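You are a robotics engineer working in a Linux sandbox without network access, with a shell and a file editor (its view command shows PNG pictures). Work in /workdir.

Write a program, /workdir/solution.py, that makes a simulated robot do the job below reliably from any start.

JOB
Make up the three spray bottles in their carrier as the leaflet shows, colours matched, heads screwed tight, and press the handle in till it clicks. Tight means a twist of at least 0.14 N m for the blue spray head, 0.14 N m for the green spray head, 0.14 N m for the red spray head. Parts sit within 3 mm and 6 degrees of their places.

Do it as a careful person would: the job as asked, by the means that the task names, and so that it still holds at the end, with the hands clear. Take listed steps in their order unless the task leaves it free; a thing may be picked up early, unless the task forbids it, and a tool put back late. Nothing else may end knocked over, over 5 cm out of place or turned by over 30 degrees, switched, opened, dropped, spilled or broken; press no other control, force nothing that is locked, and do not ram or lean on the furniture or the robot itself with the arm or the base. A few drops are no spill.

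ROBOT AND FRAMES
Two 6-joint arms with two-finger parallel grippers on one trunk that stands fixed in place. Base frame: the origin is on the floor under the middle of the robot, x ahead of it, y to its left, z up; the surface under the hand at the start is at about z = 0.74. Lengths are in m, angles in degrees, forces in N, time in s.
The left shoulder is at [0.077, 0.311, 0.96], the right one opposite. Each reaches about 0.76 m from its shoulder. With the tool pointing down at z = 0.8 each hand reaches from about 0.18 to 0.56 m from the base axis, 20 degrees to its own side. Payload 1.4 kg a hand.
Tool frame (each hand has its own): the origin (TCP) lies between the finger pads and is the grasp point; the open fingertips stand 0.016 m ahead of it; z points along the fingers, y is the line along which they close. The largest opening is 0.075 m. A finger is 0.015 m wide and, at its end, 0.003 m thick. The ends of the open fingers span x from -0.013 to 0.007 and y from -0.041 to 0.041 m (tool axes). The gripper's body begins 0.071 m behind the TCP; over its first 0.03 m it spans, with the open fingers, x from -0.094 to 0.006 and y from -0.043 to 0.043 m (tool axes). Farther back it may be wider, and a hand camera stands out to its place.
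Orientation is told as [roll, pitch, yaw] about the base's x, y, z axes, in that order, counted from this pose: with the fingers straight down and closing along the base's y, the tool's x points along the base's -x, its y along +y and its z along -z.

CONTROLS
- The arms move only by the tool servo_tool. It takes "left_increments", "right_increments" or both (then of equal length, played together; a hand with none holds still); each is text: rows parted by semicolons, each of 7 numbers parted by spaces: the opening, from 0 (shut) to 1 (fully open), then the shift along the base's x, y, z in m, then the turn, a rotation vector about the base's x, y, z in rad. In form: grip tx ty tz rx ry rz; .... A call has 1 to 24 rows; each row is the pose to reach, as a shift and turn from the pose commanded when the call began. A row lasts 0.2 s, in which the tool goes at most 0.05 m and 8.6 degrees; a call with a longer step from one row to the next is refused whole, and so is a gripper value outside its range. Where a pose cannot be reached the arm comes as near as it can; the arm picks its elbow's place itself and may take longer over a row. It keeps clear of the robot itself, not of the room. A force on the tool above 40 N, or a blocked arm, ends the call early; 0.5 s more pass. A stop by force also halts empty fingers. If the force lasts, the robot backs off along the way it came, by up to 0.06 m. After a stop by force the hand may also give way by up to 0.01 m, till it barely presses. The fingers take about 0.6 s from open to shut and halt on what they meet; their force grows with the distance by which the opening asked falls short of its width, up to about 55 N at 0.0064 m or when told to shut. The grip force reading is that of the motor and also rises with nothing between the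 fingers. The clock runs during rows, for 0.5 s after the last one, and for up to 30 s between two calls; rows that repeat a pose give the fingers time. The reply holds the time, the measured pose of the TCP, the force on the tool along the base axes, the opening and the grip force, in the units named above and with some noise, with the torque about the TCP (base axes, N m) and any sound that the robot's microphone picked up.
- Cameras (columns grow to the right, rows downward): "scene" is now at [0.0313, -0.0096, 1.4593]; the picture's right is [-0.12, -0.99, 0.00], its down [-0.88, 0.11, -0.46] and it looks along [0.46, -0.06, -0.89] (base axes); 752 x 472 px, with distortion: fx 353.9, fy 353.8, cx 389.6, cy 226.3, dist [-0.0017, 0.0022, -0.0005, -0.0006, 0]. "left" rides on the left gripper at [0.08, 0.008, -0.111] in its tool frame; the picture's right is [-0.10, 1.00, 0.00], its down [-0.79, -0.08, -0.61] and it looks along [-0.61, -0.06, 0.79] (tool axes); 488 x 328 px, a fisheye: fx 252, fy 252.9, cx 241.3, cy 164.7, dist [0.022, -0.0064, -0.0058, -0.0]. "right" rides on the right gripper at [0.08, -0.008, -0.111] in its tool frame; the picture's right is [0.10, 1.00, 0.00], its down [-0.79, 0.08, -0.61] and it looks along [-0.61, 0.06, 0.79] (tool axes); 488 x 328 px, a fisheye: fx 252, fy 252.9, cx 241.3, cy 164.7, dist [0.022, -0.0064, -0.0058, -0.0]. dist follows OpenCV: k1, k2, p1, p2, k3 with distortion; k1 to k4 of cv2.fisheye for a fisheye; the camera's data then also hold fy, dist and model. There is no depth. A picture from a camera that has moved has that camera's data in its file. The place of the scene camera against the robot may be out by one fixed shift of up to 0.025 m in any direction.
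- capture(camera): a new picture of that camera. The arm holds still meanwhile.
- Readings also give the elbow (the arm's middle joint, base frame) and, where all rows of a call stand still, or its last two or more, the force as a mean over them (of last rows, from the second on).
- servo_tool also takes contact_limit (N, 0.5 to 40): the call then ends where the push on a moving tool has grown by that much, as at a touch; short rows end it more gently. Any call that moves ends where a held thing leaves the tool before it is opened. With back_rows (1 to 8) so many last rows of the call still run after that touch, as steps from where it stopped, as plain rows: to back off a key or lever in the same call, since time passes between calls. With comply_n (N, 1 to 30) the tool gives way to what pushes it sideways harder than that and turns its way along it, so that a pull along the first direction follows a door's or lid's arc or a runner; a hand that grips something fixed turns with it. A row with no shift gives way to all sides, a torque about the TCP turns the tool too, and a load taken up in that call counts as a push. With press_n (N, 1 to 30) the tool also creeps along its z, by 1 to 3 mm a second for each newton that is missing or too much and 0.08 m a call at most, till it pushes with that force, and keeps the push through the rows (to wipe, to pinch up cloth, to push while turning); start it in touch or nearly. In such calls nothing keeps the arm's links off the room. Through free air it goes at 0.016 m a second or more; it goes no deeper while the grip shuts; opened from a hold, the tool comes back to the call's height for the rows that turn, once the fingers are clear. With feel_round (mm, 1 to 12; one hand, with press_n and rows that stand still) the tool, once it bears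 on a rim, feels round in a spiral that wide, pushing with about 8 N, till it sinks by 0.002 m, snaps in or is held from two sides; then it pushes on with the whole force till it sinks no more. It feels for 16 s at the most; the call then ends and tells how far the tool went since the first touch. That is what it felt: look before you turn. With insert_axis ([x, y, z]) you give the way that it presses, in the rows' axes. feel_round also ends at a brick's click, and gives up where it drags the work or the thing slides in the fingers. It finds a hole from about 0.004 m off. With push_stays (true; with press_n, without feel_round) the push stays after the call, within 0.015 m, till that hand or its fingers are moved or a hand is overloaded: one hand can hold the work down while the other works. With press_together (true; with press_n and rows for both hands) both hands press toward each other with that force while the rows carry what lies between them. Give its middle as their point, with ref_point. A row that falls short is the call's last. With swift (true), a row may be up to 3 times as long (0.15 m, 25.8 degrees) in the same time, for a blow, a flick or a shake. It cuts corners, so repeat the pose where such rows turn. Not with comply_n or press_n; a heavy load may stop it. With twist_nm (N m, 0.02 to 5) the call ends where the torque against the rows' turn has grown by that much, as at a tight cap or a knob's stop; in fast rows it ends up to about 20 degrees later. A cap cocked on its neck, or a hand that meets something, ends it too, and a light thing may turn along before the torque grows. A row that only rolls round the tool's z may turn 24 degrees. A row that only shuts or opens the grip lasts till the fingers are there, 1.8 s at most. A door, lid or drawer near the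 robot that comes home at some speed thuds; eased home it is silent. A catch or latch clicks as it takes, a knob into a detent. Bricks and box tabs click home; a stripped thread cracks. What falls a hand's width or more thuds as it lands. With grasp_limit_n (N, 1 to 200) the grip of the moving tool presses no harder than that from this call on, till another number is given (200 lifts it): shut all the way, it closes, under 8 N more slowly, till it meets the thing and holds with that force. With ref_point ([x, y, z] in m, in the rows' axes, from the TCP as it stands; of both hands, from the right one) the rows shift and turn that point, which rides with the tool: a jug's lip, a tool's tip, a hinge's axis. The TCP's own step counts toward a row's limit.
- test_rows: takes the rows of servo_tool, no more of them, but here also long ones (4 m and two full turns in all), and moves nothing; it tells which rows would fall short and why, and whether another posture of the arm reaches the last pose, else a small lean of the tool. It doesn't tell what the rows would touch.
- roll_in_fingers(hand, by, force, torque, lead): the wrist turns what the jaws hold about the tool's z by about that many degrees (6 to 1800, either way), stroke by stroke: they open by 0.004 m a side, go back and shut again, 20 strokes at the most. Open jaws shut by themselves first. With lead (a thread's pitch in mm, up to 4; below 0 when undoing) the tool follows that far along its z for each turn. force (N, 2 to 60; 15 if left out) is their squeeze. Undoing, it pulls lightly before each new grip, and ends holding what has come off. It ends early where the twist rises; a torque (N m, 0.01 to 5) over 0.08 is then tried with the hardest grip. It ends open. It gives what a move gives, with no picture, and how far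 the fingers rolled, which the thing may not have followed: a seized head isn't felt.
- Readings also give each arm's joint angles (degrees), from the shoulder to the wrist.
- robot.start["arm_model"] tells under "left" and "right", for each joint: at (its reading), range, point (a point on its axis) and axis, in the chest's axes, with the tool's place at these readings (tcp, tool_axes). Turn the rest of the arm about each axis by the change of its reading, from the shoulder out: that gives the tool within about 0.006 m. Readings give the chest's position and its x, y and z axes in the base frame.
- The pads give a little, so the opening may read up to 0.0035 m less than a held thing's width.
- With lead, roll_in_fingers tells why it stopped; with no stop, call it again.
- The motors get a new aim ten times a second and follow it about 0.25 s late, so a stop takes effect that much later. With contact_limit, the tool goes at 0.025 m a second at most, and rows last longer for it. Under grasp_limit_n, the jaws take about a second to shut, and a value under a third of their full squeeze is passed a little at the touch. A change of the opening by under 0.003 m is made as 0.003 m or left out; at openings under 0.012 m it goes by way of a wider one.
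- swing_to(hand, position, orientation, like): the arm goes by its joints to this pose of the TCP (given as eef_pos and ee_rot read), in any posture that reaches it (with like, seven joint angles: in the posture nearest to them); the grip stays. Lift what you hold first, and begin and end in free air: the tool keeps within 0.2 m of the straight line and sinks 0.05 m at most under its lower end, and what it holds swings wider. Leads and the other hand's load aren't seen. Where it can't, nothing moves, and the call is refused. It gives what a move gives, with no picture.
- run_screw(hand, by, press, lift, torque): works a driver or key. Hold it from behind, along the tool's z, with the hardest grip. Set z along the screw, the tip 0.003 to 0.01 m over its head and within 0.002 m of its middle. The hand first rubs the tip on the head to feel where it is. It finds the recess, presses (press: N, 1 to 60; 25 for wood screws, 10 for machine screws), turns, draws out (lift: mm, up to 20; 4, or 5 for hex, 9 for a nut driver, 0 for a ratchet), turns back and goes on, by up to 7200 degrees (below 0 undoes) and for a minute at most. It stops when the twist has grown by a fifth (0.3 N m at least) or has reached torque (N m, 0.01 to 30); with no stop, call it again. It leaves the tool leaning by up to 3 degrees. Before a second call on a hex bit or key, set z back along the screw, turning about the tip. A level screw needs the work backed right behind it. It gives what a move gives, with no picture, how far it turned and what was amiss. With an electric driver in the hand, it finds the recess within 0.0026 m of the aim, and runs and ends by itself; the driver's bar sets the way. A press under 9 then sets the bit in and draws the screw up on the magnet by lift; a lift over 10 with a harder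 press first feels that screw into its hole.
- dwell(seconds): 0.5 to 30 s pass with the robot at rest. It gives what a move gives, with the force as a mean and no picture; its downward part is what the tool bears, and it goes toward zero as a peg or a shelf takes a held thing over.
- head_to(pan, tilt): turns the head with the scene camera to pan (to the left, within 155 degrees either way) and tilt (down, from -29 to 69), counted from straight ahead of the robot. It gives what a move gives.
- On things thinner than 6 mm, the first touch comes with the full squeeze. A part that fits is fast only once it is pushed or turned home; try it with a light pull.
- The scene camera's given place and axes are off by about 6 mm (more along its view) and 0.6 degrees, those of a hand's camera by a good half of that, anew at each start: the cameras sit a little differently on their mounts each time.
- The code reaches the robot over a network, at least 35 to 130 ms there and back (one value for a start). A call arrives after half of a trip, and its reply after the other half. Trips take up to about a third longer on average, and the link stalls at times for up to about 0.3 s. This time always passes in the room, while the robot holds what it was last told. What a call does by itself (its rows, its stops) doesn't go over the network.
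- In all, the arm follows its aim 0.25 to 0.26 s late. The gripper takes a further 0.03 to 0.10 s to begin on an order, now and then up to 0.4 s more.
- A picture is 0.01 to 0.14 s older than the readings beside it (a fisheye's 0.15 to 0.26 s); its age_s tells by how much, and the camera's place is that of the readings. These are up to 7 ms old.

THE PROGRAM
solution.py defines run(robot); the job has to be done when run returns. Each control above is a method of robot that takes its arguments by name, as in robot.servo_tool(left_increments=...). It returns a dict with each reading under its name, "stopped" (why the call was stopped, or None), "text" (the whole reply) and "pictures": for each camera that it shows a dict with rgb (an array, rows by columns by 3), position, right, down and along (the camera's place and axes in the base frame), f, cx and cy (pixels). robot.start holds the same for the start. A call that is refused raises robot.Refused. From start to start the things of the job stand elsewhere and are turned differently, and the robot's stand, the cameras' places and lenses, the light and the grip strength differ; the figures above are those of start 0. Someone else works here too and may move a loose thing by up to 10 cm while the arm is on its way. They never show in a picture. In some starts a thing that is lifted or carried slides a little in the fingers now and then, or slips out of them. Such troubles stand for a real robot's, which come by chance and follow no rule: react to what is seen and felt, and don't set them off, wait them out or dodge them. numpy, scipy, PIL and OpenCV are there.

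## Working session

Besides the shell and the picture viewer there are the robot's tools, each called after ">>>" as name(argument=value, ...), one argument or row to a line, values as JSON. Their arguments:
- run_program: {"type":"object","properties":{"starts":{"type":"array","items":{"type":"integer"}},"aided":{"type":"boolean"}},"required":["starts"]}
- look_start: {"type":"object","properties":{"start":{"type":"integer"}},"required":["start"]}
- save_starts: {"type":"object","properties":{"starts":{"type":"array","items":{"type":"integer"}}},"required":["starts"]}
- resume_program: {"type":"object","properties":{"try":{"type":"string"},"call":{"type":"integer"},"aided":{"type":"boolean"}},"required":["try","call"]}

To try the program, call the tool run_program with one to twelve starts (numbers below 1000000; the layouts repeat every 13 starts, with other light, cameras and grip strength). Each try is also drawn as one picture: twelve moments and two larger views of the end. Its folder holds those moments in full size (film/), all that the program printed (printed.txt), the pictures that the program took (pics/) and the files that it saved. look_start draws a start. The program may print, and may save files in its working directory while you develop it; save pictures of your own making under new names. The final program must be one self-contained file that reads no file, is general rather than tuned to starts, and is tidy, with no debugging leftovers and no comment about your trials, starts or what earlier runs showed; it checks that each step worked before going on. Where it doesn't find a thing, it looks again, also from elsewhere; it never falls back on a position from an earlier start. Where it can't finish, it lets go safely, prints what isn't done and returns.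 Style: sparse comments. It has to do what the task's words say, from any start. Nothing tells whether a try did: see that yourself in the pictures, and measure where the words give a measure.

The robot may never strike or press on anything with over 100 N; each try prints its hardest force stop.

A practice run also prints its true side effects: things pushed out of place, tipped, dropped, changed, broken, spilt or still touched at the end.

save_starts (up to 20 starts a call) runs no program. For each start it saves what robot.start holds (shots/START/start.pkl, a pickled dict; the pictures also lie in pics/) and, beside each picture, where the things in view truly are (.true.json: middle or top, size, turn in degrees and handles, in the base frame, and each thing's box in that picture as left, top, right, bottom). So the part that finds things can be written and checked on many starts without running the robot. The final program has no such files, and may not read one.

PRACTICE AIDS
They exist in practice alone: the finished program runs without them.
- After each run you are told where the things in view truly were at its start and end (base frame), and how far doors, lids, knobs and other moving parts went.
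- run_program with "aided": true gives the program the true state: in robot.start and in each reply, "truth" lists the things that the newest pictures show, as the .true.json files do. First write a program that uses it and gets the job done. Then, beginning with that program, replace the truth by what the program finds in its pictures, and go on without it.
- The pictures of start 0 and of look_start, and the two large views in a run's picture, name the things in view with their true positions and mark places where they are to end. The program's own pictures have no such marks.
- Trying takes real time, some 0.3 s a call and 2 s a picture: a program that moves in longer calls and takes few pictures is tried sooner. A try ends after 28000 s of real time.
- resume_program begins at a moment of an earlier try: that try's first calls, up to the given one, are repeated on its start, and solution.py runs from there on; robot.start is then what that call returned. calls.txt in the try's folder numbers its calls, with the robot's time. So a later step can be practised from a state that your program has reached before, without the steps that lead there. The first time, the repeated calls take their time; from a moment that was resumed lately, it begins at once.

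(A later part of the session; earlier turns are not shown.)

>>> run_program(
  starts=[117,118,119,133,134,122,110,111,112,152,127,142],
)

```text
start 117: the program ran to its end; ended at 1807 s after 843 calls; force stops 0; side effects: none; picture: runs/057_start117/film.png
truly, at the start (base frame, m): bottle carrier middle [0.358, -0.072, 0.769], turned -1.0 degrees; blue spray bottle middle [0.436, 0.234, 0.815], turned 29.0 degrees; blue neck ring middle [0.386, 0.336, 0.752], turned -22.0 degrees; dip tube middle [0.522, 0.25, 0.823], turned -90.0 degrees; green spray bottle middle [0.462, 0.326, 0.815], turned 34.0 degrees; green neck ring middle [0.623, 0.241, 0.754], turned 153.0 degrees; dip tube middle [0.522, 0.19, 0.822], turned -90.0 degrees; red spray bottle middle [0.437, 0.11, 0.815], turned -91.0 degrees; red neck ring middle [0.322, 0.192, 0.754], turned -90.0 degrees; dip tube middle [0.522, 0.13, 0.822], turned -90.0 degrees; blue spray head middle [0.333, -0.5, 0.754], turned 170.0 degrees; green spray head middle [0.517, 0.005, 0.763], turned 120.0 degrees; red spray head middle [0.434, -0.447, 0.763], turned -98.0 degrees; carrying handle middle [0.517, -0.28, 0.864], turned -90.0 degrees; drying rack middle [0.372, -0.315, 0.759], turned -90.0 degrees; brown carton right bottom flap middle [0.334, 0.62, 0.744], turned to -0.0 degrees (shut 90.0, open 0.0)
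truly, at the end (base frame, m): bottle carrier middle [0.358, -0.072, 0.769], turned -1.0 degrees; blue spray bottle middle [0.36, -0.013, 0.82], turned -110.0 degrees; blue neck ring middle [0.359, -0.013, 0.864], turned 98.0 degrees; green spray bottle middle [0.308, -0.099, 0.82], turned -99.0 degrees; green neck ring middle [0.309, -0.099, 0.864], turned 49.0 degrees; red spray bottle middle [0.407, -0.102, 0.82], turned -12.0 degrees; red neck ring middle [0.407, -0.102, 0.864], turned -24.0 degrees; blue spray head middle [0.36, -0.002, 0.905], turned -90.0 degrees; green spray head middle [0.298, -0.105, 0.905], turned 29.0 degrees; red spray head middle [0.416, -0.107, 0.905], turned 149.0 degrees; carrying handle middle [0.358, -0.072, 0.87], turned -1.0 degrees; brown carton right bottom flap middle [0.334, 0.62, 0.744], turned to -0.0 degrees (shut 90.0, open 0.0); brown carton back bottom flap middle [0.33, 0.655, 0.751], turned to 0.0 degrees (shut 90.0, open 0.0); drying rack middle [0.372, -0.315, 0.759], turned -90.0 degrees; brown carton right wall middle [0.419, 0.62, 0.744], turned to 2.0 degrees (shut 90.0, open 0.0); brown carton back wall middle [0.419, 0.655, 0.751], turned to 178.0 degrees (shut 90.0, open 0.0)
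truly, parts that move: brown carton right bottom flap turns from 90 (shut) to 0 (open) degrees: -0 at the start, -0 to -0 on the way, -0 at the end; brown carton back bottom flap turns from 90 (shut) to 0 (open) degrees: 0 at the start, 0 to 0 on the way, 0 at the end; brown carton right wall turns from 90 (shut) to 0 (open) degrees: 2 at the start, 2 to 2 on the way, 2 at the end; brown carton back wall turns from 90 (shut) to 0 (open) degrees: 178 at the start, 178 to 178 on the way, 178 at the end
Trying again: the dip tube 1 has turned in the fingers.
Trying again: the red head does not go in.
Done.

start 118: the program ran to its end; ended at 1962 s after 940 calls; force stops 0; side effects: none; picture: runs/057_start118/film.png
truly, at the start (base frame, m): bottle carrier middle [0.413, -0.015, 0.769], turned 11.0 degrees; blue spray bottle middle [0.402, 0.226, 0.815], turned -111.0 degrees; blue neck ring middle [0.349, 0.367, 0.753], turned 149.0 degrees; dip tube middle [0.581, 0.281, 0.822], turned -90.0 degrees; green spray bottle middle [0.507, 0.35, 0.815], turned -136.0 degrees; green neck ring middle [0.329, 0.179, 0.754], turned -89.0 degrees; dip tube middle [0.581, 0.221, 0.822], turned -90.0 degrees; red spray bottle middle [0.466, 0.142, 0.815], turned 0.0 degrees; red neck ring middle [0.383, 0.3, 0.754], turned -92.0 degrees; dip tube middle [0.58, 0.161, 0.822], turned -90.0 degrees; blue spray head middle [0.411, -0.404, 0.766], turned -91.0 degrees; green spray head middle [0.469, -0.178, 0.766], turned 49.0 degrees; red spray head middle [0.506, -0.368, 0.763], turned -111.0 degrees; carrying handle middle [0.573, -0.249, 0.864], turned -90.0 degrees; drying rack middle [0.428, -0.283, 0.759], turned -90.0 degrees; tube stand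 middle [0.581, 0.221, 0.771], turned -90.0 degrees
truly, at the end (base frame, m): bottle carrier middle [0.413, -0.015, 0.769], turned 11.0 degrees; blue spray bottle middle [0.401, 0.042, 0.82], turned -117.0 degrees; blue neck ring middle [0.4, 0.042, 0.864], turned 67.0 degrees; green spray bottle middle [0.368, -0.053, 0.82], turned -46.0 degrees; green neck ring middle [0.368, -0.052, 0.864], turned 74.0 degrees; red spray bottle middle [0.467, -0.033, 0.82], turned 102.0 degrees; red neck ring middle [0.467, -0.034, 0.864], turned -41.0 degrees; blue spray head middle [0.399, 0.053, 0.905], turned -79.0 degrees; green spray head middle [0.36, -0.061, 0.905], turned 41.0 degrees; red spray head middle [0.477, -0.037, 0.905], turned 162.0 degrees; carrying handle middle [0.413, -0.015, 0.87], turned 12.0 degrees; brown carton right bottom flap middle [0.384, 0.67, 0.744], turned to -0.0 degrees (shut 90.0, open 0.0); brown carton back bottom flap middle [0.38, 0.705, 0.751], turned to 0.0 degrees (shut 90.0, open 0.0); drying rack middle [0.428, -0.283, 0.759], turned -90.0 degrees; brown carton right wall middle [0.469, 0.67, 0.744], turned to 2.0 degrees (shut 90.0, open 0.0)
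truly, parts that move: brown carton right bottom flap turns from 90 (shut) to 0 (open) degrees: -0 at the start, -0 to -0 on the way, -0 at the end; brown carton back bottom flap turns from 90 (shut) to 0 (open) degrees: 0 at the start, 0 to 0 on the way, 0 at the end; brown carton right wall turns from 90 (shut) to 0 (open) degrees: 2 at the start, 2 to 2 on the way, 2 at the end
Trying again: the left arm stopped on its way: stopped in row 8 (left hand): the held thing left the tool; the commanded pose is now the measured one.
Trying again: the blue head does not go in.
Trying again: the blue head has turned in the fingers.
Done.

start 119: the program ran to its end; ended at 1830 s after 849 calls; force stops 0; side effects: none; picture: runs/057_start119/film.png
truly, at the start (base frame, m): bottle carrier middle [0.394, 0.008, 0.769], turned -88.0 degrees; blue spray bottle middle [0.336, 0.415, 0.815], turned 97.0 degrees; blue neck ring middle [0.333, 0.314, 0.754], turned -27.0 degrees; dip tube middle [0.527, 0.339, 0.823], turned -90.0 degrees; green spray bottle middle [0.613, 0.348, 0.815], turned 100.0 degrees; green neck ring middle [0.346, 0.241, 0.754], turned 35.0 degrees; dip tube middle [0.528, 0.279, 0.822], turned -90.0 degrees; red spray bottle middle [0.439, 0.161, 0.815], turned -44.0 degrees; red neck ring middle [0.466, 0.429, 0.752], turned -109.0 degrees; dip tube middle [0.528, 0.219, 0.822], turned -90.0 degrees; blue spray head middle [0.416, -0.274, 0.768], turned 86.0 degrees; green spray head middle [0.37, -0.152, 0.791], turned 0.0 degrees; red spray head middle [0.353, -0.373, 0.761], turned -45.0 degrees; carrying handle middle [0.526, -0.191, 0.864], turned -90.0 degrees; drying rack middle [0.381, -0.227, 0.759], turned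 -90.0 degrees; brown carton right bottom flap middle [0.334, 0.72, 0.744], turned to -0.0 degrees (shut 90.0, open 0.0)
truly, at the end (base frame, m): bottle carrier middle [0.394, 0.008, 0.769], turned -88.0 degrees; blue spray bottle middle [0.452, 0.01, 0.82], turned -86.0 degrees; blue neck ring middle [0.452, 0.01, 0.864], turned -145.0 degrees; green spray bottle middle [0.363, 0.057, 0.82], turned -106.0 degrees; green neck ring middle [0.363, 0.056, 0.864], turned -65.0 degrees; red spray bottle middle [0.367, -0.043, 0.82], turned 128.0 degrees; red neck ring middle [0.366, -0.042, 0.864], turned 7.0 degrees; blue spray head middle [0.463, 0.011, 0.905], turned -176.0 degrees; green spray head middle [0.357, 0.066, 0.905], turned -58.0 degrees; red spray head middle [0.362, -0.052, 0.905], turned 62.0 degrees; carrying handle middle [0.394, 0.008, 0.87], turned -87.0 degrees; brown carton right bottom flap middle [0.334, 0.72, 0.744], turned to -0.0 degrees (shut 90.0, open 0.0); brown carton back bottom flap middle [0.33, 0.755, 0.751], turned to 0.0 degrees (shut 90.0, open 0.0); storage label middle [0.567, 0.525, 0.815], turned -90.0 degrees; drying rack middle [0.381, -0.227, 0.759], turned -90.0 degrees; brown carton right wall middle [0.419, 0.72, 0.744], turned to 2.0 degrees (shut 90.0, open 0.0)
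truly, parts that move: brown carton right bottom flap turns from 90 (shut) to 0 (open) degrees: -0 at the start, -0 to -0 on the way, -0 at the end; brown carton back bottom flap turns from 90 (shut) to 0 (open) degrees: 0 at the start, 0 to 0 on the way, 0 at the end; brown carton right wall turns from 90 (shut) to 0 (open) degrees: 2 at the start, 2 to 2 on the way, 2 at the end
Trying again: the left arm stopped on its way: stopped in row 16 (left hand): the held thing left the tool; the commanded pose is now the measured one.
Done.

start 133: the program ran to its end; ended at 2138 s after 960 calls; force stops 0; side effects: none; picture: runs/057_start133/film.png
truly, at the start (base frame, m): bottle carrier middle [0.439, 0.004, 0.769], turned 98.0 degrees; blue spray bottle middle [0.407, 0.243, 0.815], turned 0.0 degrees; blue neck ring middle [0.322, 0.314, 0.754], turned -90.0 degrees; dip tube middle [0.522, 0.3, 0.822], turned -90.0 degrees; green spray bottle middle [0.381, 0.467, 0.765], turned -3.0 degrees; green neck ring middle [0.595, 0.276, 0.754], turned -166.0 degrees; dip tube middle [0.522, 0.24, 0.822], turned -90.0 degrees; red spray bottle middle [0.431, 0.47, 0.765], turned 177.0 degrees; red neck ring middle [0.322, 0.242, 0.754], turned -90.0 degrees; dip tube middle [0.522, 0.18, 0.822], turned -90.0 degrees; blue spray head middle [0.4, -0.417, 0.759], turned -118.0 degrees; green spray head middle [0.401, -0.217, 0.768], turned -47.0 degrees; red spray head middle [0.529, -0.346, 0.763], turned 95.0 degrees; carrying handle middle [0.517, -0.23, 0.864], turned -90.0 degrees; drying rack middle [0.372, -0.265, 0.759], turned -90.0 degrees; brown carton right bottom flap middle [0.334, 0.67, 0.744], turned to -0.0 degrees (shut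 90.0, open 0.0)
truly, at the end (base frame, m): bottle carrier middle [0.438, 0.003, 0.769], turned 98.0 degrees; blue spray bottle middle [0.381, -0.006, 0.82], turned 76.0 degrees; blue neck ring middle [0.381, -0.006, 0.864], turned 148.0 degrees; green spray bottle middle [0.473, -0.042, 0.82], turned -92.0 degrees; green neck ring middle [0.474, -0.043, 0.864], turned -40.0 degrees; red spray bottle middle [0.461, 0.056, 0.82], turned 55.0 degrees; red neck ring middle [0.461, 0.056, 0.864], turned -83.0 degrees; blue spray head middle [0.37, -0.008, 0.905], turned 9.0 degrees; green spray head middle [0.48, -0.051, 0.905], turned 128.0 degrees; red spray head middle [0.465, 0.066, 0.905], turned -111.0 degrees; carrying handle middle [0.438, 0.003, 0.87], turned -82.0 degrees; brown carton right bottom flap middle [0.334, 0.67, 0.744], turned to -0.0 degrees (shut 90.0, open 0.0); brown carton back bottom flap middle [0.33, 0.705, 0.751], turned to 0.0 degrees (shut 90.0, open 0.0); drying rack middle [0.372, -0.265, 0.759], turned -90.0 degrees; brown carton right wall middle [0.419, 0.67, 0.744], turned to 2.0 degrees (shut 90.0, open 0.0); brown carton back wall middle [0.419, 0.705, 0.751], turned to 178.0 degrees (shut 90.0, open 0.0)
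truly, parts that move: brown carton right bottom flap turns from 90 (shut) to 0 (open) degrees: -0 at the start, -0 to -0 on the way, -0 at the end; brown carton back bottom flap turns from 90 (shut) to 0 (open) degrees: 0 at the start, 0 to 0 on the way, 0 at the end; brown carton right wall turns from 90 (shut) to 0 (open) degrees: 2 at the start, 2 to 2 on the way, 2 at the end; brown carton back wall turns from 90 (shut) to 0 (open) degrees: 178 at the start, 178 to 178 on the way, 178 at the end
Done.

start 134: the program ran to its end; ended at 2141 s after 996 calls; force stops 0; side effects: none; picture: runs/057_start134/film.png
truly, at the start (base frame, m): bottle carrier middle [0.558, -0.026, 0.769], turned -46.0 degrees; blue spray bottle middle [0.377, 0.151, 0.815], turned 44.0 degrees; blue neck ring middle [0.22, 0.16, 0.754], turned 14.0 degrees; dip tube middle [0.42, 0.272, 0.822], turned -46.0 degrees; green spray bottle middle [0.314, 0.277, 0.815], turned -28.0 degrees; green neck ring middle [0.405, 0.017, 0.754], turned -44.0 degrees; dip tube middle [0.462, 0.229, 0.822], turned -46.0 degrees; red spray bottle middle [0.469, 0.105, 0.815], turned -161.0 degrees; red neck ring middle [0.31, 0.034, 0.754], turned -80.0 degrees; dip tube middle [0.504, 0.186, 0.822], turned -46.0 degrees; blue spray head middle [0.702, -0.064, 0.763], turned -136.0 degrees; green spray head middle [0.597, -0.194, 0.763], turned -129.0 degrees; red spray head middle [0.665, -0.301, 0.763], turned -83.0 degrees; carrying handle middle [0.787, -0.11, 0.864], turned -46.0 degrees; storage label middle [0.313, 0.419, 0.815], turned -45.0 degrees; label feeder middle [0.331, 0.437, 0.777], turned -45.0 degrees
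truly, at the end (base frame, m): bottle carrier middle [0.406, 0.043, 0.769], turned -63.0 degrees; blue spray bottle middle [0.458, 0.07, 0.82], turned 54.0 degrees; blue neck ring middle [0.458, 0.07, 0.864], turned -36.0 degrees; green spray bottle middle [0.358, 0.074, 0.82], turned -56.0 degrees; green neck ring middle [0.357, 0.074, 0.864], turned -28.0 degrees; red spray bottle middle [0.403, -0.014, 0.82], turned 175.0 degrees; red neck ring middle [0.403, -0.014, 0.864], turned -111.0 degrees; blue spray head middle [0.468, 0.075, 0.905], turned -152.0 degrees; green spray head middle [0.348, 0.08, 0.905], turned -33.0 degrees; red spray head middle [0.402, -0.025, 0.905], turned 87.0 degrees; carrying handle middle [0.406, 0.043, 0.87], turned -63.0 degrees; storage label middle [0.313, 0.419, 0.815], turned -45.0 degrees; washing soda box middle [0.249, 0.553, 0.758], turned 48.0 degrees; label feeder middle [0.331, 0.437, 0.777], turned -45.0 degrees; brown carton right top flap middle [0.13, 0.512, 0.744], turned to -0.0 degrees (shut 90.0, open 0.0); liner box middle [0.189, 0.613, 0.76], turned 43.0 degrees
truly, parts that move: brown carton back top flap turns from 90 (shut) to 0 (open) degrees: 0 at the start, 0 to 0 on the way, 0 at the end; brown carton back wall turns from 90 (shut) to 0 (open) degrees: 178 at the start, 178 to 178 on the way, 178 at the end; brown carton right top flap turns from 90 (shut) to 0 (open) degrees: -0 at the start, -0 to -0 on the way, -0 at the end
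Done.

start 122: the program ran to its end; ended at 1828 s after 831 calls; force stops 0; side effects: none; picture: runs/057_start122/film.png
truly, at the start (base frame, m): bottle carrier middle [0.423, -0.111, 0.769], turned -90.0 degrees; blue spray bottle middle [0.621, 0.206, 0.815], turned 19.0 degrees; blue neck ring middle [0.288, 0.262, 0.754], turned -115.0 degrees; dip tube middle [0.534, 0.198, 0.822], turned -90.0 degrees; green spray bottle middle [0.313, 0.115, 0.815], turned -155.0 degrees; green neck ring middle [0.301, 0.044, 0.754], turned -169.0 degrees; dip tube middle [0.534, 0.138, 0.822], turned -90.0 degrees; red spray bottle middle [0.439, 0.098, 0.815], turned -21.0 degrees; red neck ring middle [0.281, -0.047, 0.754], turned -164.0 degrees; dip tube middle [0.534, 0.078, 0.822], turned -90.0 degrees; blue spray head middle [0.482, -0.451, 0.763], turned 28.0 degrees; green spray head middle [0.429, -0.278, 0.768], turned 64.0 degrees; red spray head middle [0.354, -0.38, 0.771], turned -132.0 degrees; carrying handle middle [0.526, -0.331, 0.864], turned -90.0 degrees; brown carton right bottom flap middle [0.334, 0.57, 0.744], turned to -0.0 degrees (shut 90.0, open 0.0); brown carton back bottom flap middle [0.33, 0.605, 0.751], turned to 0.0 degrees (shut 90.0, open 0.0)
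truly, at the end (base frame, m): bottle carrier middle [0.425, -0.112, 0.769], turned -92.0 degrees; blue spray bottle middle [0.484, -0.114, 0.82], turned -103.0 degrees; blue neck ring middle [0.485, -0.113, 0.864], turned 65.0 degrees; green spray bottle middle [0.398, -0.062, 0.82], turned 82.0 degrees; green neck ring middle [0.398, -0.062, 0.864], turned 107.0 degrees; red spray bottle middle [0.395, -0.161, 0.82], turned 141.0 degrees; red neck ring middle [0.395, -0.161, 0.864], turned -83.0 degrees; blue spray head middle [0.495, -0.114, 0.905], turned -180.0 degrees; green spray head middle [0.393, -0.052, 0.905], turned -62.0 degrees; red spray head middle [0.389, -0.17, 0.905], turned 57.0 degrees; carrying handle middle [0.425, -0.112, 0.87], turned -91.0 degrees; brown carton right bottom flap middle [0.334, 0.57, 0.744], turned to -0.0 degrees (shut 90.0, open 0.0); brown carton back bottom flap middle [0.33, 0.605, 0.751], turned to 0.0 degrees (shut 90.0, open 0.0); drying rack middle [0.381, -0.365, 0.759], turned -90.0 degrees; brown carton right wall middle [0.419, 0.57, 0.744], turned to 2.0 degrees (shut 90.0, open 0.0); brown carton back wall middle [0.419, 0.605, 0.751], turned to 178.0 degrees (shut 90.0, open 0.0)
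truly, parts that move: brown carton right bottom flap turns from 90 (shut) to 0 (open) degrees: -0 at the start, -0 to -0 on the way, -0 at the end; brown carton back bottom flap turns from 90 (shut) to 0 (open) degrees: 0 at the start, 0 to 0 on the way, 0 at the end; brown carton right wall turns from 90 (shut) to 0 (open) degrees: 2 at the start, 2 to 2 on the way, 2 at the end; brown carton back wall turns from 90 (shut) to 0 (open) degrees: 178 at the start, 178 to 178 on the way, 178 at the end
Done.

start 110: the program ran to its end; ended at 1926 s after 915 calls; force stops 0; side effects: none; picture: runs/057_start110/film.png
truly, at the start (base frame, m): bottle carrier middle [0.404, -0.124, 0.769], turned 154.0 degrees; blue spray bottle middle [0.443, 0.102, 0.815], turned -30.0 degrees; blue neck ring middle [0.341, 0.208, 0.754], turned 91.0 degrees; dip tube middle [0.574, 0.177, 0.822], turned -92.0 degrees; green spray bottle middle [0.448, 0.338, 0.766], turned -3.0 degrees; green neck ring middle [0.371, 0.053, 0.754], turned -92.0 degrees; dip tube middle [0.572, 0.117, 0.822], turned -92.0 degrees; red spray bottle middle [0.585, -0.099, 0.815], turned 11.0 degrees; red neck ring middle [0.347, 0.118, 0.754], turned -103.0 degrees; dip tube middle [0.571, 0.057, 0.822], turned -92.0 degrees; blue spray head middle [0.411, -0.493, 0.768], turned -17.0 degrees; green spray head middle [0.48, -0.482, 0.763], turned -102.0 degrees; red spray head middle [0.392, -0.347, 0.773], turned 150.0 degrees; carrying handle middle [0.554, -0.352, 0.864], turned -92.0 degrees; brown carton right bottom flap middle [0.334, 0.57, 0.744], turned to -0.0 degrees (shut 90.0, open 0.0); brown carton back bottom flap middle [0.33, 0.605, 0.751], turned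 to 0.0 degrees (shut 90.0, open 0.0)
truly, at the end (base frame, m): bottle carrier middle [0.43, -0.144, 0.769], turned 154.0 degrees; blue spray bottle middle [0.405, -0.195, 0.82], turned -178.0 degrees; blue neck ring middle [0.404, -0.195, 0.864], turned -50.0 degrees; green spray bottle middle [0.489, -0.139, 0.82], turned 107.0 degrees; green neck ring middle [0.49, -0.139, 0.864], turned 105.0 degrees; red spray bottle middle [0.397, -0.095, 0.82], turned -68.0 degrees; red neck ring middle [0.398, -0.095, 0.864], turned -177.0 degrees; blue spray head middle [0.4, -0.205, 0.905], turned 64.0 degrees; green spray head middle [0.5, -0.138, 0.905], turned -176.0 degrees; red spray head middle [0.391, -0.086, 0.905], turned -56.0 degrees; carrying handle middle [0.43, -0.144, 0.87], turned -26.0 degrees; brown carton right bottom flap middle [0.334, 0.57, 0.744], turned to -0.0 degrees (shut 90.0, open 0.0); brown carton back bottom flap middle [0.33, 0.605, 0.751], turned to 0.0 degrees (shut 90.0, open 0.0); drying rack middle [0.409, -0.383, 0.759], turned -92.0 degrees; brown carton right wall middle [0.419, 0.57, 0.744], turned to 2.0 degrees (shut 90.0, open 0.0); brown carton back wall middle [0.419, 0.605, 0.751], turned to 178.0 degrees (shut 90.0, open 0.0)
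truly, parts that move: brown carton right bottom flap turns from 90 (shut) to 0 (open) degrees: -0 at the start, -0 to -0 on the way, -0 at the end; brown carton back bottom flap turns from 90 (shut) to 0 (open) degrees: 0 at the start, 0 to 0 on the way, 0 at the end; brown carton right wall turns from 90 (shut) to 0 (open) degrees: 2 at the start, 2 to 2 on the way, 2 at the end; brown carton back wall turns from 90 (shut) to 0 (open) degrees: 178 at the start, 178 to 178 on the way, 178 at the end
Done.

start 111: the program ran to its end; ended at 1806 s after 849 calls; force stops 0; side effects: none; picture: runs/057_start111/film.png
truly, at the start (base frame, m): bottle carrier middle [0.468, -0.198, 0.769], turned 94.0 degrees; blue spray bottle middle [0.377, -0.021, 0.815], turned 164.0 degrees; blue neck ring middle [0.495, 0.151, 0.754], turned 142.0 degrees; dip tube middle [0.525, 0.085, 0.822], turned -90.0 degrees; green spray bottle middle [0.361, 0.259, 0.766], turned -177.0 degrees; green neck ring middle [0.307, -0.234, 0.754], turned -114.0 degrees; dip tube middle [0.525, 0.025, 0.822], turned -90.0 degrees; red spray bottle middle [0.285, 0.153, 0.815], turned -75.0 degrees; red neck ring middle [0.273, 0.03, 0.754], turned -50.0 degrees; dip tube middle [0.525, -0.035, 0.822], turned -90.0 degrees; blue spray head middle [0.307, -0.391, 0.763], turned -145.0 degrees; green spray head middle [0.389, -0.386, 0.774], turned 83.0 degrees; red spray head middle [0.392, -0.516, 0.772], turned 90.0 degrees; carrying handle middle [0.522, -0.444, 0.864], turned -90.0 degrees; brown carton right bottom flap middle [0.334, 0.47, 0.744], turned to -0.0 degrees (shut 90.0, open 0.0); brown carton back bottom flap middle [0.33, 0.505, 0.751], turned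 to 0.0 degrees (shut 90.0, open 0.0)
truly, at the end (base frame, m): bottle carrier middle [0.468, -0.198, 0.769], turned 93.0 degrees; blue spray bottle middle [0.41, -0.201, 0.82], turned -90.0 degrees; blue neck ring middle [0.411, -0.2, 0.864], turned -94.0 degrees; green spray bottle middle [0.5, -0.246, 0.82], turned -113.0 degrees; green neck ring middle [0.501, -0.245, 0.864], turned 140.0 degrees; red spray bottle middle [0.495, -0.146, 0.82], turned 142.0 degrees; red neck ring middle [0.495, -0.146, 0.864], turned 153.0 degrees; blue spray head middle [0.399, -0.201, 0.905], turned 3.0 degrees; green spray head middle [0.506, -0.255, 0.905], turned 124.0 degrees; red spray head middle [0.5, -0.136, 0.905], turned -116.0 degrees; carrying handle middle [0.468, -0.198, 0.87], turned -87.0 degrees; brown carton back bottom flap middle [0.33, 0.505, 0.751], turned to 0.0 degrees (shut 90.0, open 0.0); brown carton right bottom flap middle [0.334, 0.47, 0.744], turned to -0.0 degrees (shut 90.0, open 0.0); drying rack middle [0.377, -0.48, 0.759], turned -90.0 degrees; brown carton back wall middle [0.419, 0.505, 0.751], turned to 178.0 degrees (shut 90.0, open 0.0); brown carton front bottom flap middle [0.33, 0.655, 0.742], turned to 0.0 degrees (shut 90.0, open 0.0)
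truly, parts that move: brown carton right bottom flap turns from 90 (shut) to 0 (open) degrees: -0 at the start, -0 to -0 on the way, -0 at the end; brown carton back bottom flap turns from 90 (shut) to 0 (open) degrees: 0 at the start, 0 to 0 on the way, 0 at the end; brown carton right wall turns from 90 (shut) to 0 (open) degrees: 2 at the start, 2 to 2 on the way, 2 at the end; brown carton back wall turns from 90 (shut) to 0 (open) degrees: 178 at the start, 178 to 178 on the way, 178 at the end; brown carton front bottom flap turns from 90 (shut) to 0 (open) degrees: 0 at the start, 0 to 0 on the way, 0 at the end
Trying again: the right arm has no free way.
Trying again: no hand can turn the green head.
Done.

start 112: the program ran to its end; ended at 1877 s after 874 calls; force stops 0; side effects: none; picture: runs/057_start112/film.png
truly, at the start (base frame, m): bottle carrier middle [0.462, -0.16, 0.769], turned -90.0 degrees; blue spray bottle middle [0.474, 0.085, 0.815], turned -75.0 degrees; blue neck ring middle [0.384, 0.185, 0.754], turned -60.0 degrees; dip tube middle [0.572, 0.15, 0.822], turned -90.0 degrees; green spray bottle middle [0.492, 0.169, 0.815], turned -124.0 degrees; green neck ring middle [0.328, -0.075, 0.754], turned -178.0 degrees; dip tube middle [0.572, 0.09, 0.822], turned -90.0 degrees; red spray bottle middle [0.457, 0.01, 0.815], turned 0.0 degrees; red neck ring middle [0.325, 0.088, 0.754], turned -178.0 degrees; dip tube middle [0.572, 0.03, 0.822], turned -90.0 degrees; blue spray head middle [0.356, -0.566, 0.758], turned -34.0 degrees; green spray head middle [0.377, -0.346, 0.767], turned 106.0 degrees; red spray head middle [0.522, -0.492, 0.763], turned 13.0 degrees; carrying handle middle [0.567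, -0.38, 0.864], turned -90.0 degrees; brown carton right bottom flap middle [0.384, 0.52, 0.744], turned to -0.0 degrees (shut 90.0, open 0.0); brown carton back bottom flap middle [0.38, 0.555, 0.751], turned to 0.0 degrees (shut 90.0, open 0.0)
truly, at the end (base frame, m): bottle carrier middle [0.462, -0.16, 0.769], turned -90.0 degrees; blue spray bottle middle [0.52, -0.159, 0.82], turned 152.0 degrees; blue neck ring middle [0.52, -0.16, 0.864], turned -178.0 degrees; green spray bottle middle [0.433, -0.11, 0.82], turned 59.0 degrees; green neck ring middle [0.433, -0.111, 0.864], turned -50.0 degrees; red spray bottle middle [0.433, -0.209, 0.82], turned 50.0 degrees; red neck ring middle [0.434, -0.21, 0.864], turned -151.0 degrees; blue spray head middle [0.532, -0.159, 0.905], turned -179.0 degrees; green spray head middle [0.428, -0.101, 0.905], turned -60.0 degrees; red spray head middle [0.428, -0.219, 0.905], turned 60.0 degrees; carrying handle middle [0.462, -0.16, 0.87], turned -90.0 degrees; brown carton back bottom flap middle [0.38, 0.555, 0.751], turned to 0.0 degrees (shut 90.0, open 0.0); brown carton right bottom flap middle [0.384, 0.52, 0.744], turned to -0.0 degrees (shut 90.0, open 0.0); drying rack middle [0.422, -0.415, 0.759], turned -90.0 degrees; brown carton back wall middle [0.469, 0.555, 0.751], turned to 178.0 degrees (shut 90.0, open 0.0); brown carton right wall middle [0.469, 0.52, 0.744], turned to 2.0 degrees (shut 90.0, open 0.0)
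truly, parts that move: brown carton right bottom flap turns from 90 (shut) to 0 (open) degrees: -0 at the start, -0 to -0 on the way, -0 at the end; brown carton back bottom flap turns from 90 (shut) to 0 (open) degrees: 0 at the start, 0 to 0 on the way, 0 at the end; brown carton right wall turns from 90 (shut) to 0 (open) degrees: 2 at the start, 2 to 2 on the way, 2 at the end; brown carton back wall turns from 90 (shut) to 0 (open) degrees: 178 at the start, 178 to 178 on the way, 178 at the end
Done.

start 152: the program ran to its end; ended at 1896 s after 875 calls; force stops 0; side effects: none; picture: runs/057_start152/film.png
truly, at the start (base frame, m): bottle carrier middle [0.546, -0.034, 0.769], turned -45.0 degrees; blue spray bottle middle [0.38, 0.344, 0.815], turned -130.0 degrees; blue neck ring middle [0.269, 0.133, 0.754], turned -173.0 degrees; dip tube middle [0.405, 0.263, 0.822], turned -45.0 degrees; green spray bottle middle [0.293, 0.235, 0.815], turned -149.0 degrees; green neck ring middle [0.391, 0.018, 0.754], turned 12.0 degrees; dip tube middle [0.447, 0.22, 0.822], turned -45.0 degrees; red spray bottle middle [0.374, 0.125, 0.815], turned 87.0 degrees; red neck ring middle [0.43, 0.079, 0.754], turned 52.0 degrees; dip tube middle [0.489, 0.178, 0.822], turned -45.0 degrees; blue spray head middle [0.788, -0.276, 0.768], turned 51.0 degrees; green spray head middle [0.573, -0.239, 0.763], turned 117.0 degrees; red spray head middle [0.69, -0.25, 0.791], turned 45.0 degrees; carrying handle middle [0.776, -0.115, 0.864], turned -45.0 degrees; storage label middle [0.313, 0.419, 0.815], turned -45.0 degrees; label feeder middle [0.331, 0.437, 0.777], turned -45.0 degrees
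truly, at the end (base frame, m): bottle carrier middle [0.385, 0.053, 0.769], turned -52.0 degrees; blue spray bottle middle [0.431, 0.089, 0.82], turned 140.0 degrees; blue neck ring middle [0.431, 0.088, 0.864], turned 167.0 degrees; green spray bottle middle [0.332, 0.074, 0.82], turned 120.0 degrees; green neck ring middle [0.332, 0.074, 0.864], turned -30.0 degrees; red spray bottle middle [0.393, -0.004, 0.82], turned -67.0 degrees; red neck ring middle [0.393, -0.004, 0.864], turned -14.0 degrees; blue spray head middle [0.44, 0.096, 0.905], turned -141.0 degrees; green spray head middle [0.321, 0.078, 0.905], turned -22.0 degrees; red spray head middle [0.395, -0.015, 0.905], turned 99.0 degrees; carrying handle middle [0.385, 0.053, 0.87], turned -52.0 degrees; storage label middle [0.313, 0.419, 0.815], turned -45.0 degrees; washing soda box middle [0.249, 0.553, 0.758], turned 48.0 degrees; label feeder middle [0.331, 0.437, 0.777], turned -45.0 degrees; brown carton right top flap middle [0.13, 0.512, 0.744], turned to -0.0 degrees (shut 90.0, open 0.0); brown carton back top flap middle [0.108, 0.539, 0.751], turned to 0.0 degrees (shut 90.0, open 0.0)
truly, parts that move: brown carton right top flap turns from 90 (shut) to 0 (open) degrees: -0 at the start, -0 to -0 on the way, -0 at the end; brown carton back top flap turns from 90 (shut) to 0 (open) degrees: 0 at the start, 0 to 0 on the way, 0 at the end; brown carton right wall turns from 90 (shut) to 0 (open) degrees: 2 at the start, 2 to 2 on the way, 2 at the end
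Trying again: the green ring has turned in the fingers.
Left for later: the blue head is hard to get at.
Trying again: the right hand did not get hold of the blue head.
Done.

start 127: the program ran to its end; ended at 1987 s after 900 calls; force stops 0; side effects: none; picture: runs/057_start127/film.png
truly, at the start (base frame, m): bottle carrier middle [0.434, -0.149, 0.769], turned -13.0 degrees; blue spray bottle middle [0.595, 0.188, 0.815], turned -59.0 degrees; blue neck ring middle [0.592, 0.115, 0.754], turned -18.0 degrees; dip tube middle [0.512, 0.143, 0.822], turned -92.0 degrees; green spray bottle middle [0.431, 0.166, 0.815], turned -8.0 degrees; green neck ring middle [0.255, -0.022, 0.754], turned 68.0 degrees; dip tube middle [0.51, 0.083, 0.822], turned -92.0 degrees; red spray bottle middle [0.439, 0.02, 0.815], turned -173.0 degrees; red neck ring middle [0.364, 0.018, 0.754], turned 2.0 degrees; dip tube middle [0.508, 0.024, 0.822], turned -92.0 degrees; blue spray head middle [0.412, -0.513, 0.763], turned -104.0 degrees; green spray head middle [0.5, -0.475, 0.763], turned -172.0 degrees; red spray head middle [0.394, -0.393, 0.767], turned -89.0 degrees; carrying handle middle [0.489, -0.386, 0.864], turned -92.0 degrees; brown carton right bottom flap middle [0.284, 0.52, 0.744], turned to -0.0 degrees (shut 90.0, open 0.0); brown carton back bottom flap middle [0.28, 0.555, 0.751], turned to 0.0 degrees (shut 90.0, open 0.0)
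truly, at the end (base frame, m): bottle carrier middle [0.434, -0.149, 0.769], turned -14.0 degrees; blue spray bottle middle [0.447, -0.091, 0.82], turned -67.0 degrees; blue neck ring middle [0.447, -0.092, 0.864], turned 23.0 degrees; green spray bottle middle [0.379, -0.165, 0.82], turned -81.0 degrees; green neck ring middle [0.379, -0.164, 0.864], turned -43.0 degrees; red spray bottle middle [0.476, -0.189, 0.82], turned -96.0 degrees; red neck ring middle [0.477, -0.188, 0.864], turned 166.0 degrees; blue spray head middle [0.45, -0.081, 0.905], turned -104.0 degrees; green spray head middle [0.368, -0.168, 0.905], turned 17.0 degrees; red spray head middle [0.484, -0.196, 0.905], turned 137.0 degrees; carrying handle middle [0.434, -0.149, 0.87], turned -13.0 degrees; brown carton back bottom flap middle [0.28, 0.555, 0.751], turned to 0.0 degrees (shut 90.0, open 0.0); brown carton right bottom flap middle [0.284, 0.52, 0.744], turned to -0.0 degrees (shut 90.0, open 0.0); drying rack middle [0.343, -0.416, 0.759], turned -92.0 degrees; brown carton right wall middle [0.369, 0.52, 0.744], turned to 2.0 degrees (shut 90.0, open 0.0); brown carton back wall middle [0.369, 0.555, 0.751], turned to 178.0 degrees (shut 90.0, open 0.0)
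truly, parts that move: brown carton right bottom flap turns from 90 (shut) to 0 (open) degrees: -0 at the start, -0 to -0 on the way, -0 at the end; brown carton back bottom flap turns from 90 (shut) to 0 (open) degrees: 0 at the start, 0 to 0 on the way, 0 at the end; brown carton right wall turns from 90 (shut) to 0 (open) degrees: 2 at the start, 2 to 2 on the way, 2 at the end; brown carton back wall turns from 90 (shut) to 0 (open) degrees: 178 at the start, 178 to 178 on the way, 178 at the end
Trying again: the right arm has no free way.
Trying again: the green bottle is not seen where it should be.
Trying again: the green bottle is not seen where it should be.
Trying again: the green bottle is not seen where it should be.
Done.

start 142: the program ran to its end; ended at 1900 s after 907 calls; force stops 0; side effects: none; picture: runs/057_start142/film.png
truly, at the start (base frame, m): bottle carrier middle [0.512, -0.11, 0.769], turned -90.0 degrees; blue spray bottle middle [0.507, 0.143, 0.815], turned 0.0 degrees; blue neck ring middle [0.421, 0.244, 0.754], turned -99.0 degrees; dip tube middle [0.622, 0.2, 0.822], turned -90.0 degrees; green spray bottle middle [0.492, 0.246, 0.815], turned -161.0 degrees; green neck ring middle [0.369, -0.11, 0.754], turned 179.0 degrees; dip tube middle [0.622, 0.14, 0.822], turned -90.0 degrees; red spray bottle middle [0.471, 0.047, 0.815], turned 87.0 degrees; red neck ring middle [0.582, 0.295, 0.751], turned 39.0 degrees; dip tube middle [0.622, 0.08, 0.822], turned -90.0 degrees; blue spray head middle [0.395, -0.438, 0.763], turned -124.0 degrees; green spray head middle [0.384, -0.325, 0.763], turned 93.0 degrees; red spray head middle [0.501, -0.284, 0.771], turned 58.0 degrees; carrying handle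 middle [0.617, -0.33, 0.864], turned -90.0 degrees; brown carton right bottom flap middle [0.434, 0.57, 0.744], turned to -0.0 degrees (shut 90.0, open 0.0); brown carton back bottom flap middle [0.43, 0.605, 0.751], turned to 0.0 degrees (shut 90.0, open 0.0)
truly, at the end (base frame, m): bottle carrier middle [0.448, -0.112, 0.769], turned -98.0 degrees; blue spray bottle middle [0.506, -0.119, 0.82], turned 105.0 degrees; blue neck ring middle [0.506, -0.119, 0.864], turned 22.0 degrees; green spray bottle middle [0.427, -0.058, 0.82], turned 97.0 degrees; green neck ring middle [0.427, -0.059, 0.864], turned 156.0 degrees; red spray bottle middle [0.413, -0.158, 0.82], turned 161.0 degrees; red neck ring middle [0.414, -0.158, 0.864], turned 93.0 degrees; blue spray head middle [0.517, -0.121, 0.905], turned 173.0 degrees; green spray head middle [0.422, -0.048, 0.905], turned -67.0 degrees; red spray head middle [0.407, -0.167, 0.905], turned 53.0 degrees; carrying handle middle [0.448, -0.112, 0.87], turned -98.0 degrees; brown carton right bottom flap middle [0.434, 0.57, 0.744], turned to -0.0 degrees (shut 90.0, open 0.0); brown carton back bottom flap middle [0.43, 0.605, 0.751], turned to 0.0 degrees (shut 90.0, open 0.0); drying rack middle [0.472, -0.365, 0.759], turned -90.0 degrees; brown carton right wall middle [0.519, 0.57, 0.744], turned to 2.0 degrees (shut 90.0, open 0.0)
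truly, parts that move: brown carton right bottom flap turns from 90 (shut) to 0 (open) degrees: -0 at the start, -0 to -0 on the way, -0 at the end; brown carton back bottom flap turns from 90 (shut) to 0 (open) degrees: 0 at the start, 0 to 0 on the way, 0 at the end; brown carton right wall turns from 90 (shut) to 0 (open) degrees: 2 at the start, 2 to 2 on the way, 2 at the end
Trying again: the left arm stopped on its way: stopped in row 9 (left hand): the held thing left the tool; the commanded pose is now the measured one.
Done.
```

View /workdir/runs/057_start152/film.png

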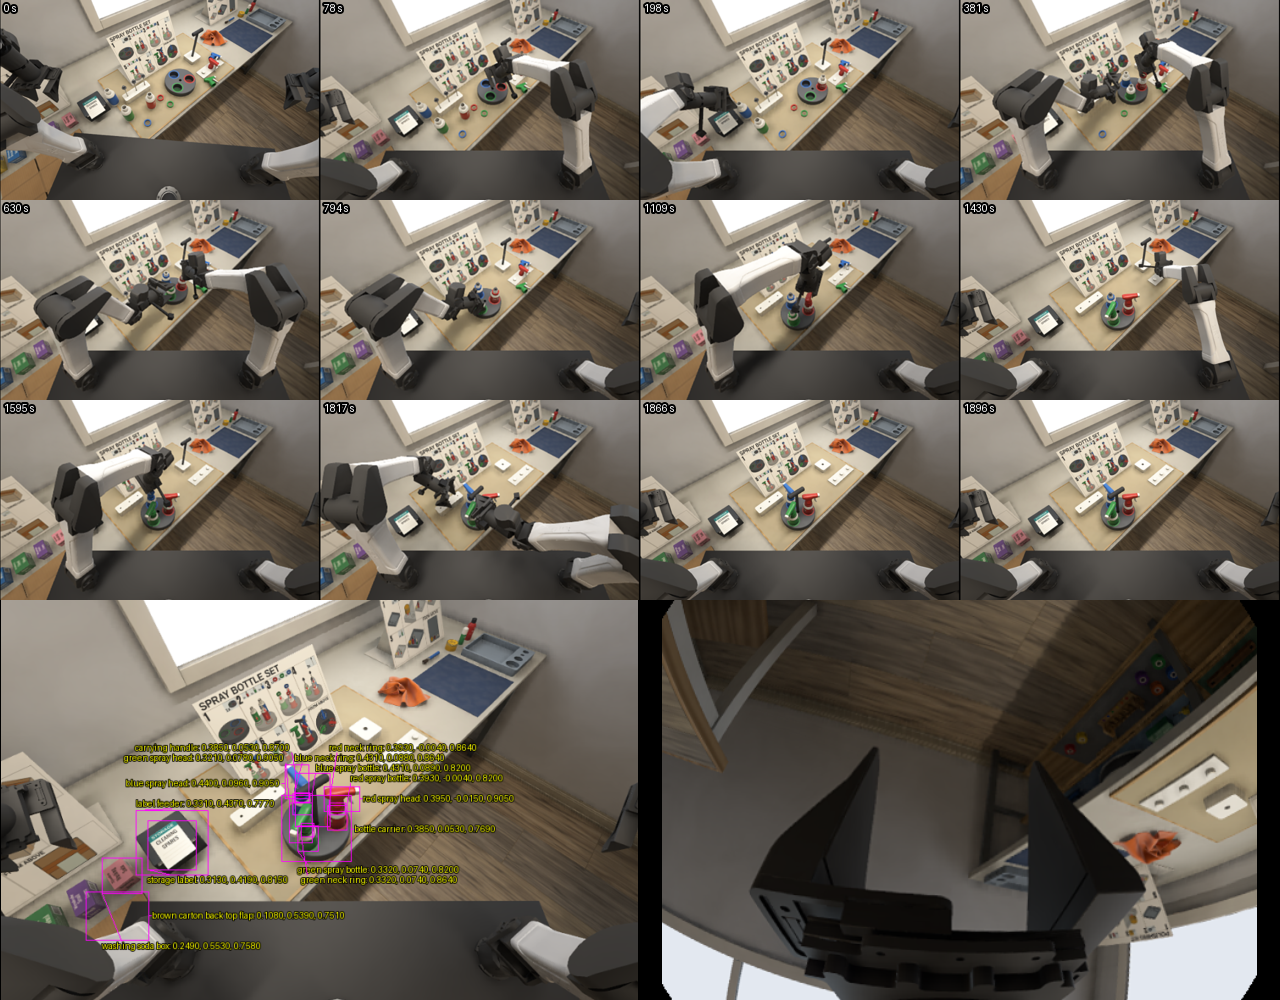

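```bash
cd /workdir; md5sum solution.py runs/057_start152/solution.py dev/sol.py; grep -n "#" solution.py | cut -c1-150; grep -n "print(" solution.py; grep -niE "start [0-9]|trial run|earlier run|debug|todo|open\(|truth" solution.py; cd dev; python lint.py | grep -v "unused local"; awk 'length>120' sol.py
```

```text
090a88d67f565e013072fbcbceadbfcd  solution.py
090a88d67f565e013072fbcbceadbfcd  runs/057_start152/solution.py
090a88d67f565e013072fbcbceadbfcd  dev/sol.py
24:    weight = 1  # the share of one's patience that it uses up
45:# ---------------------------------------------------------------- geometry
132:# ---------------------------------------------------------------- shapes of the things, in mm
249:# The bench's frame lies on the middle of its board; x points to the leaflet.
280:        self.rested, self.lost = [], []  # the poses from which it was taken, and those at which it was lost
281:        self.refuted = np.zeros((0, 3))  # places at which a close look did not bear it out
308:# ---------------------------------------------------------------- arms
316:SAG = np.array([0, .032, -.007, .381, .206, 0])  # degrees per N m that the readings miss
319:LEAD = PLAY + [.04, .12, .1, .27, .3, .29]  # how far a moving joint trails its aim
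377:        self.errors = np.zeros(15)  # joint offsets, shift of the base, camera mount
382:        self.held, self.hold = None, None  # the thing in the fingers and its pose in the tool's frame
386:        self.refused = []  # joint values at which the controller would not go on
489:# ---------------------------------------------------------------- vision
760:# For each coloured kind: resting poses over the board, and the leeway in them.
765:# For each coloured kind: the height of the middle of its coloured patch, and that patch's radius.
767:# For each kind of rod: the length of its stem, whether that is light, and points in its dark end.
986:# ---------------------------------------------------------------- clearance and routes
1147:# ---------------------------------------------------------------- grasps, hand-overs and regrasps
1154:DRAG_RANGE = ([-.05, -.015, -.015, -45, 0, -110], [.02, .015, .03, 45, 80, 110])  # fingertip's place and tool's turn
1155:# The poses in which a part may be put down on the way.
1177:# Each grasp: the tool's pose on the part, the width, the gap for each finger, a cost, and whether it is firm.
1479:# ---------------------------------------------------------------- moving and looking
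1483:PEN = np.array([[-.21, -.38, 0], [.03, .38, .28]])  # the space over the board for carrying, in the bench's frame
1484:STRAIN_LEFT = np.array([.7, 1, .7, 0, .6, .4])  # the share of a joint's load that a stop leaves in its command
1500:        self.unseen = []  # room to keep out of while a part is sought
1501:        self.eyes = []  # where the hands have looked from since a step last worked
1502:        self.vain_eyes = []  # those of them that belong to failed steps
1749:# ---------------------------------------------------------------- finding things
2056:# ---------------------------------------------------------------- taking and placing
2059:# For each kind: its seated height in the frame of what takes it; over that, the heights at which it hovers, may
2060:# first touch and is let go; the step by which it feels for the way in; and how far it may be left to drop.
2292:# ---------------------------------------------------------------- the job
2297:# How far from a shoulder a place may be for easy work, for turning a head and for placing a part.
2300:TRAILING = .17  # the length of pull over which the carrier swings in behind a bottle
2639:                print(f'Trying again: {trouble}.')
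2673:                print(f'Left for later: {trouble}.')
2684:                print(f'Going back: {setback}.')
2711:        print(f'Stopped: {trouble}.')
2713:    print('Not done: ' + '; '.join(undone) + '.' if undone else 'Done.')
```

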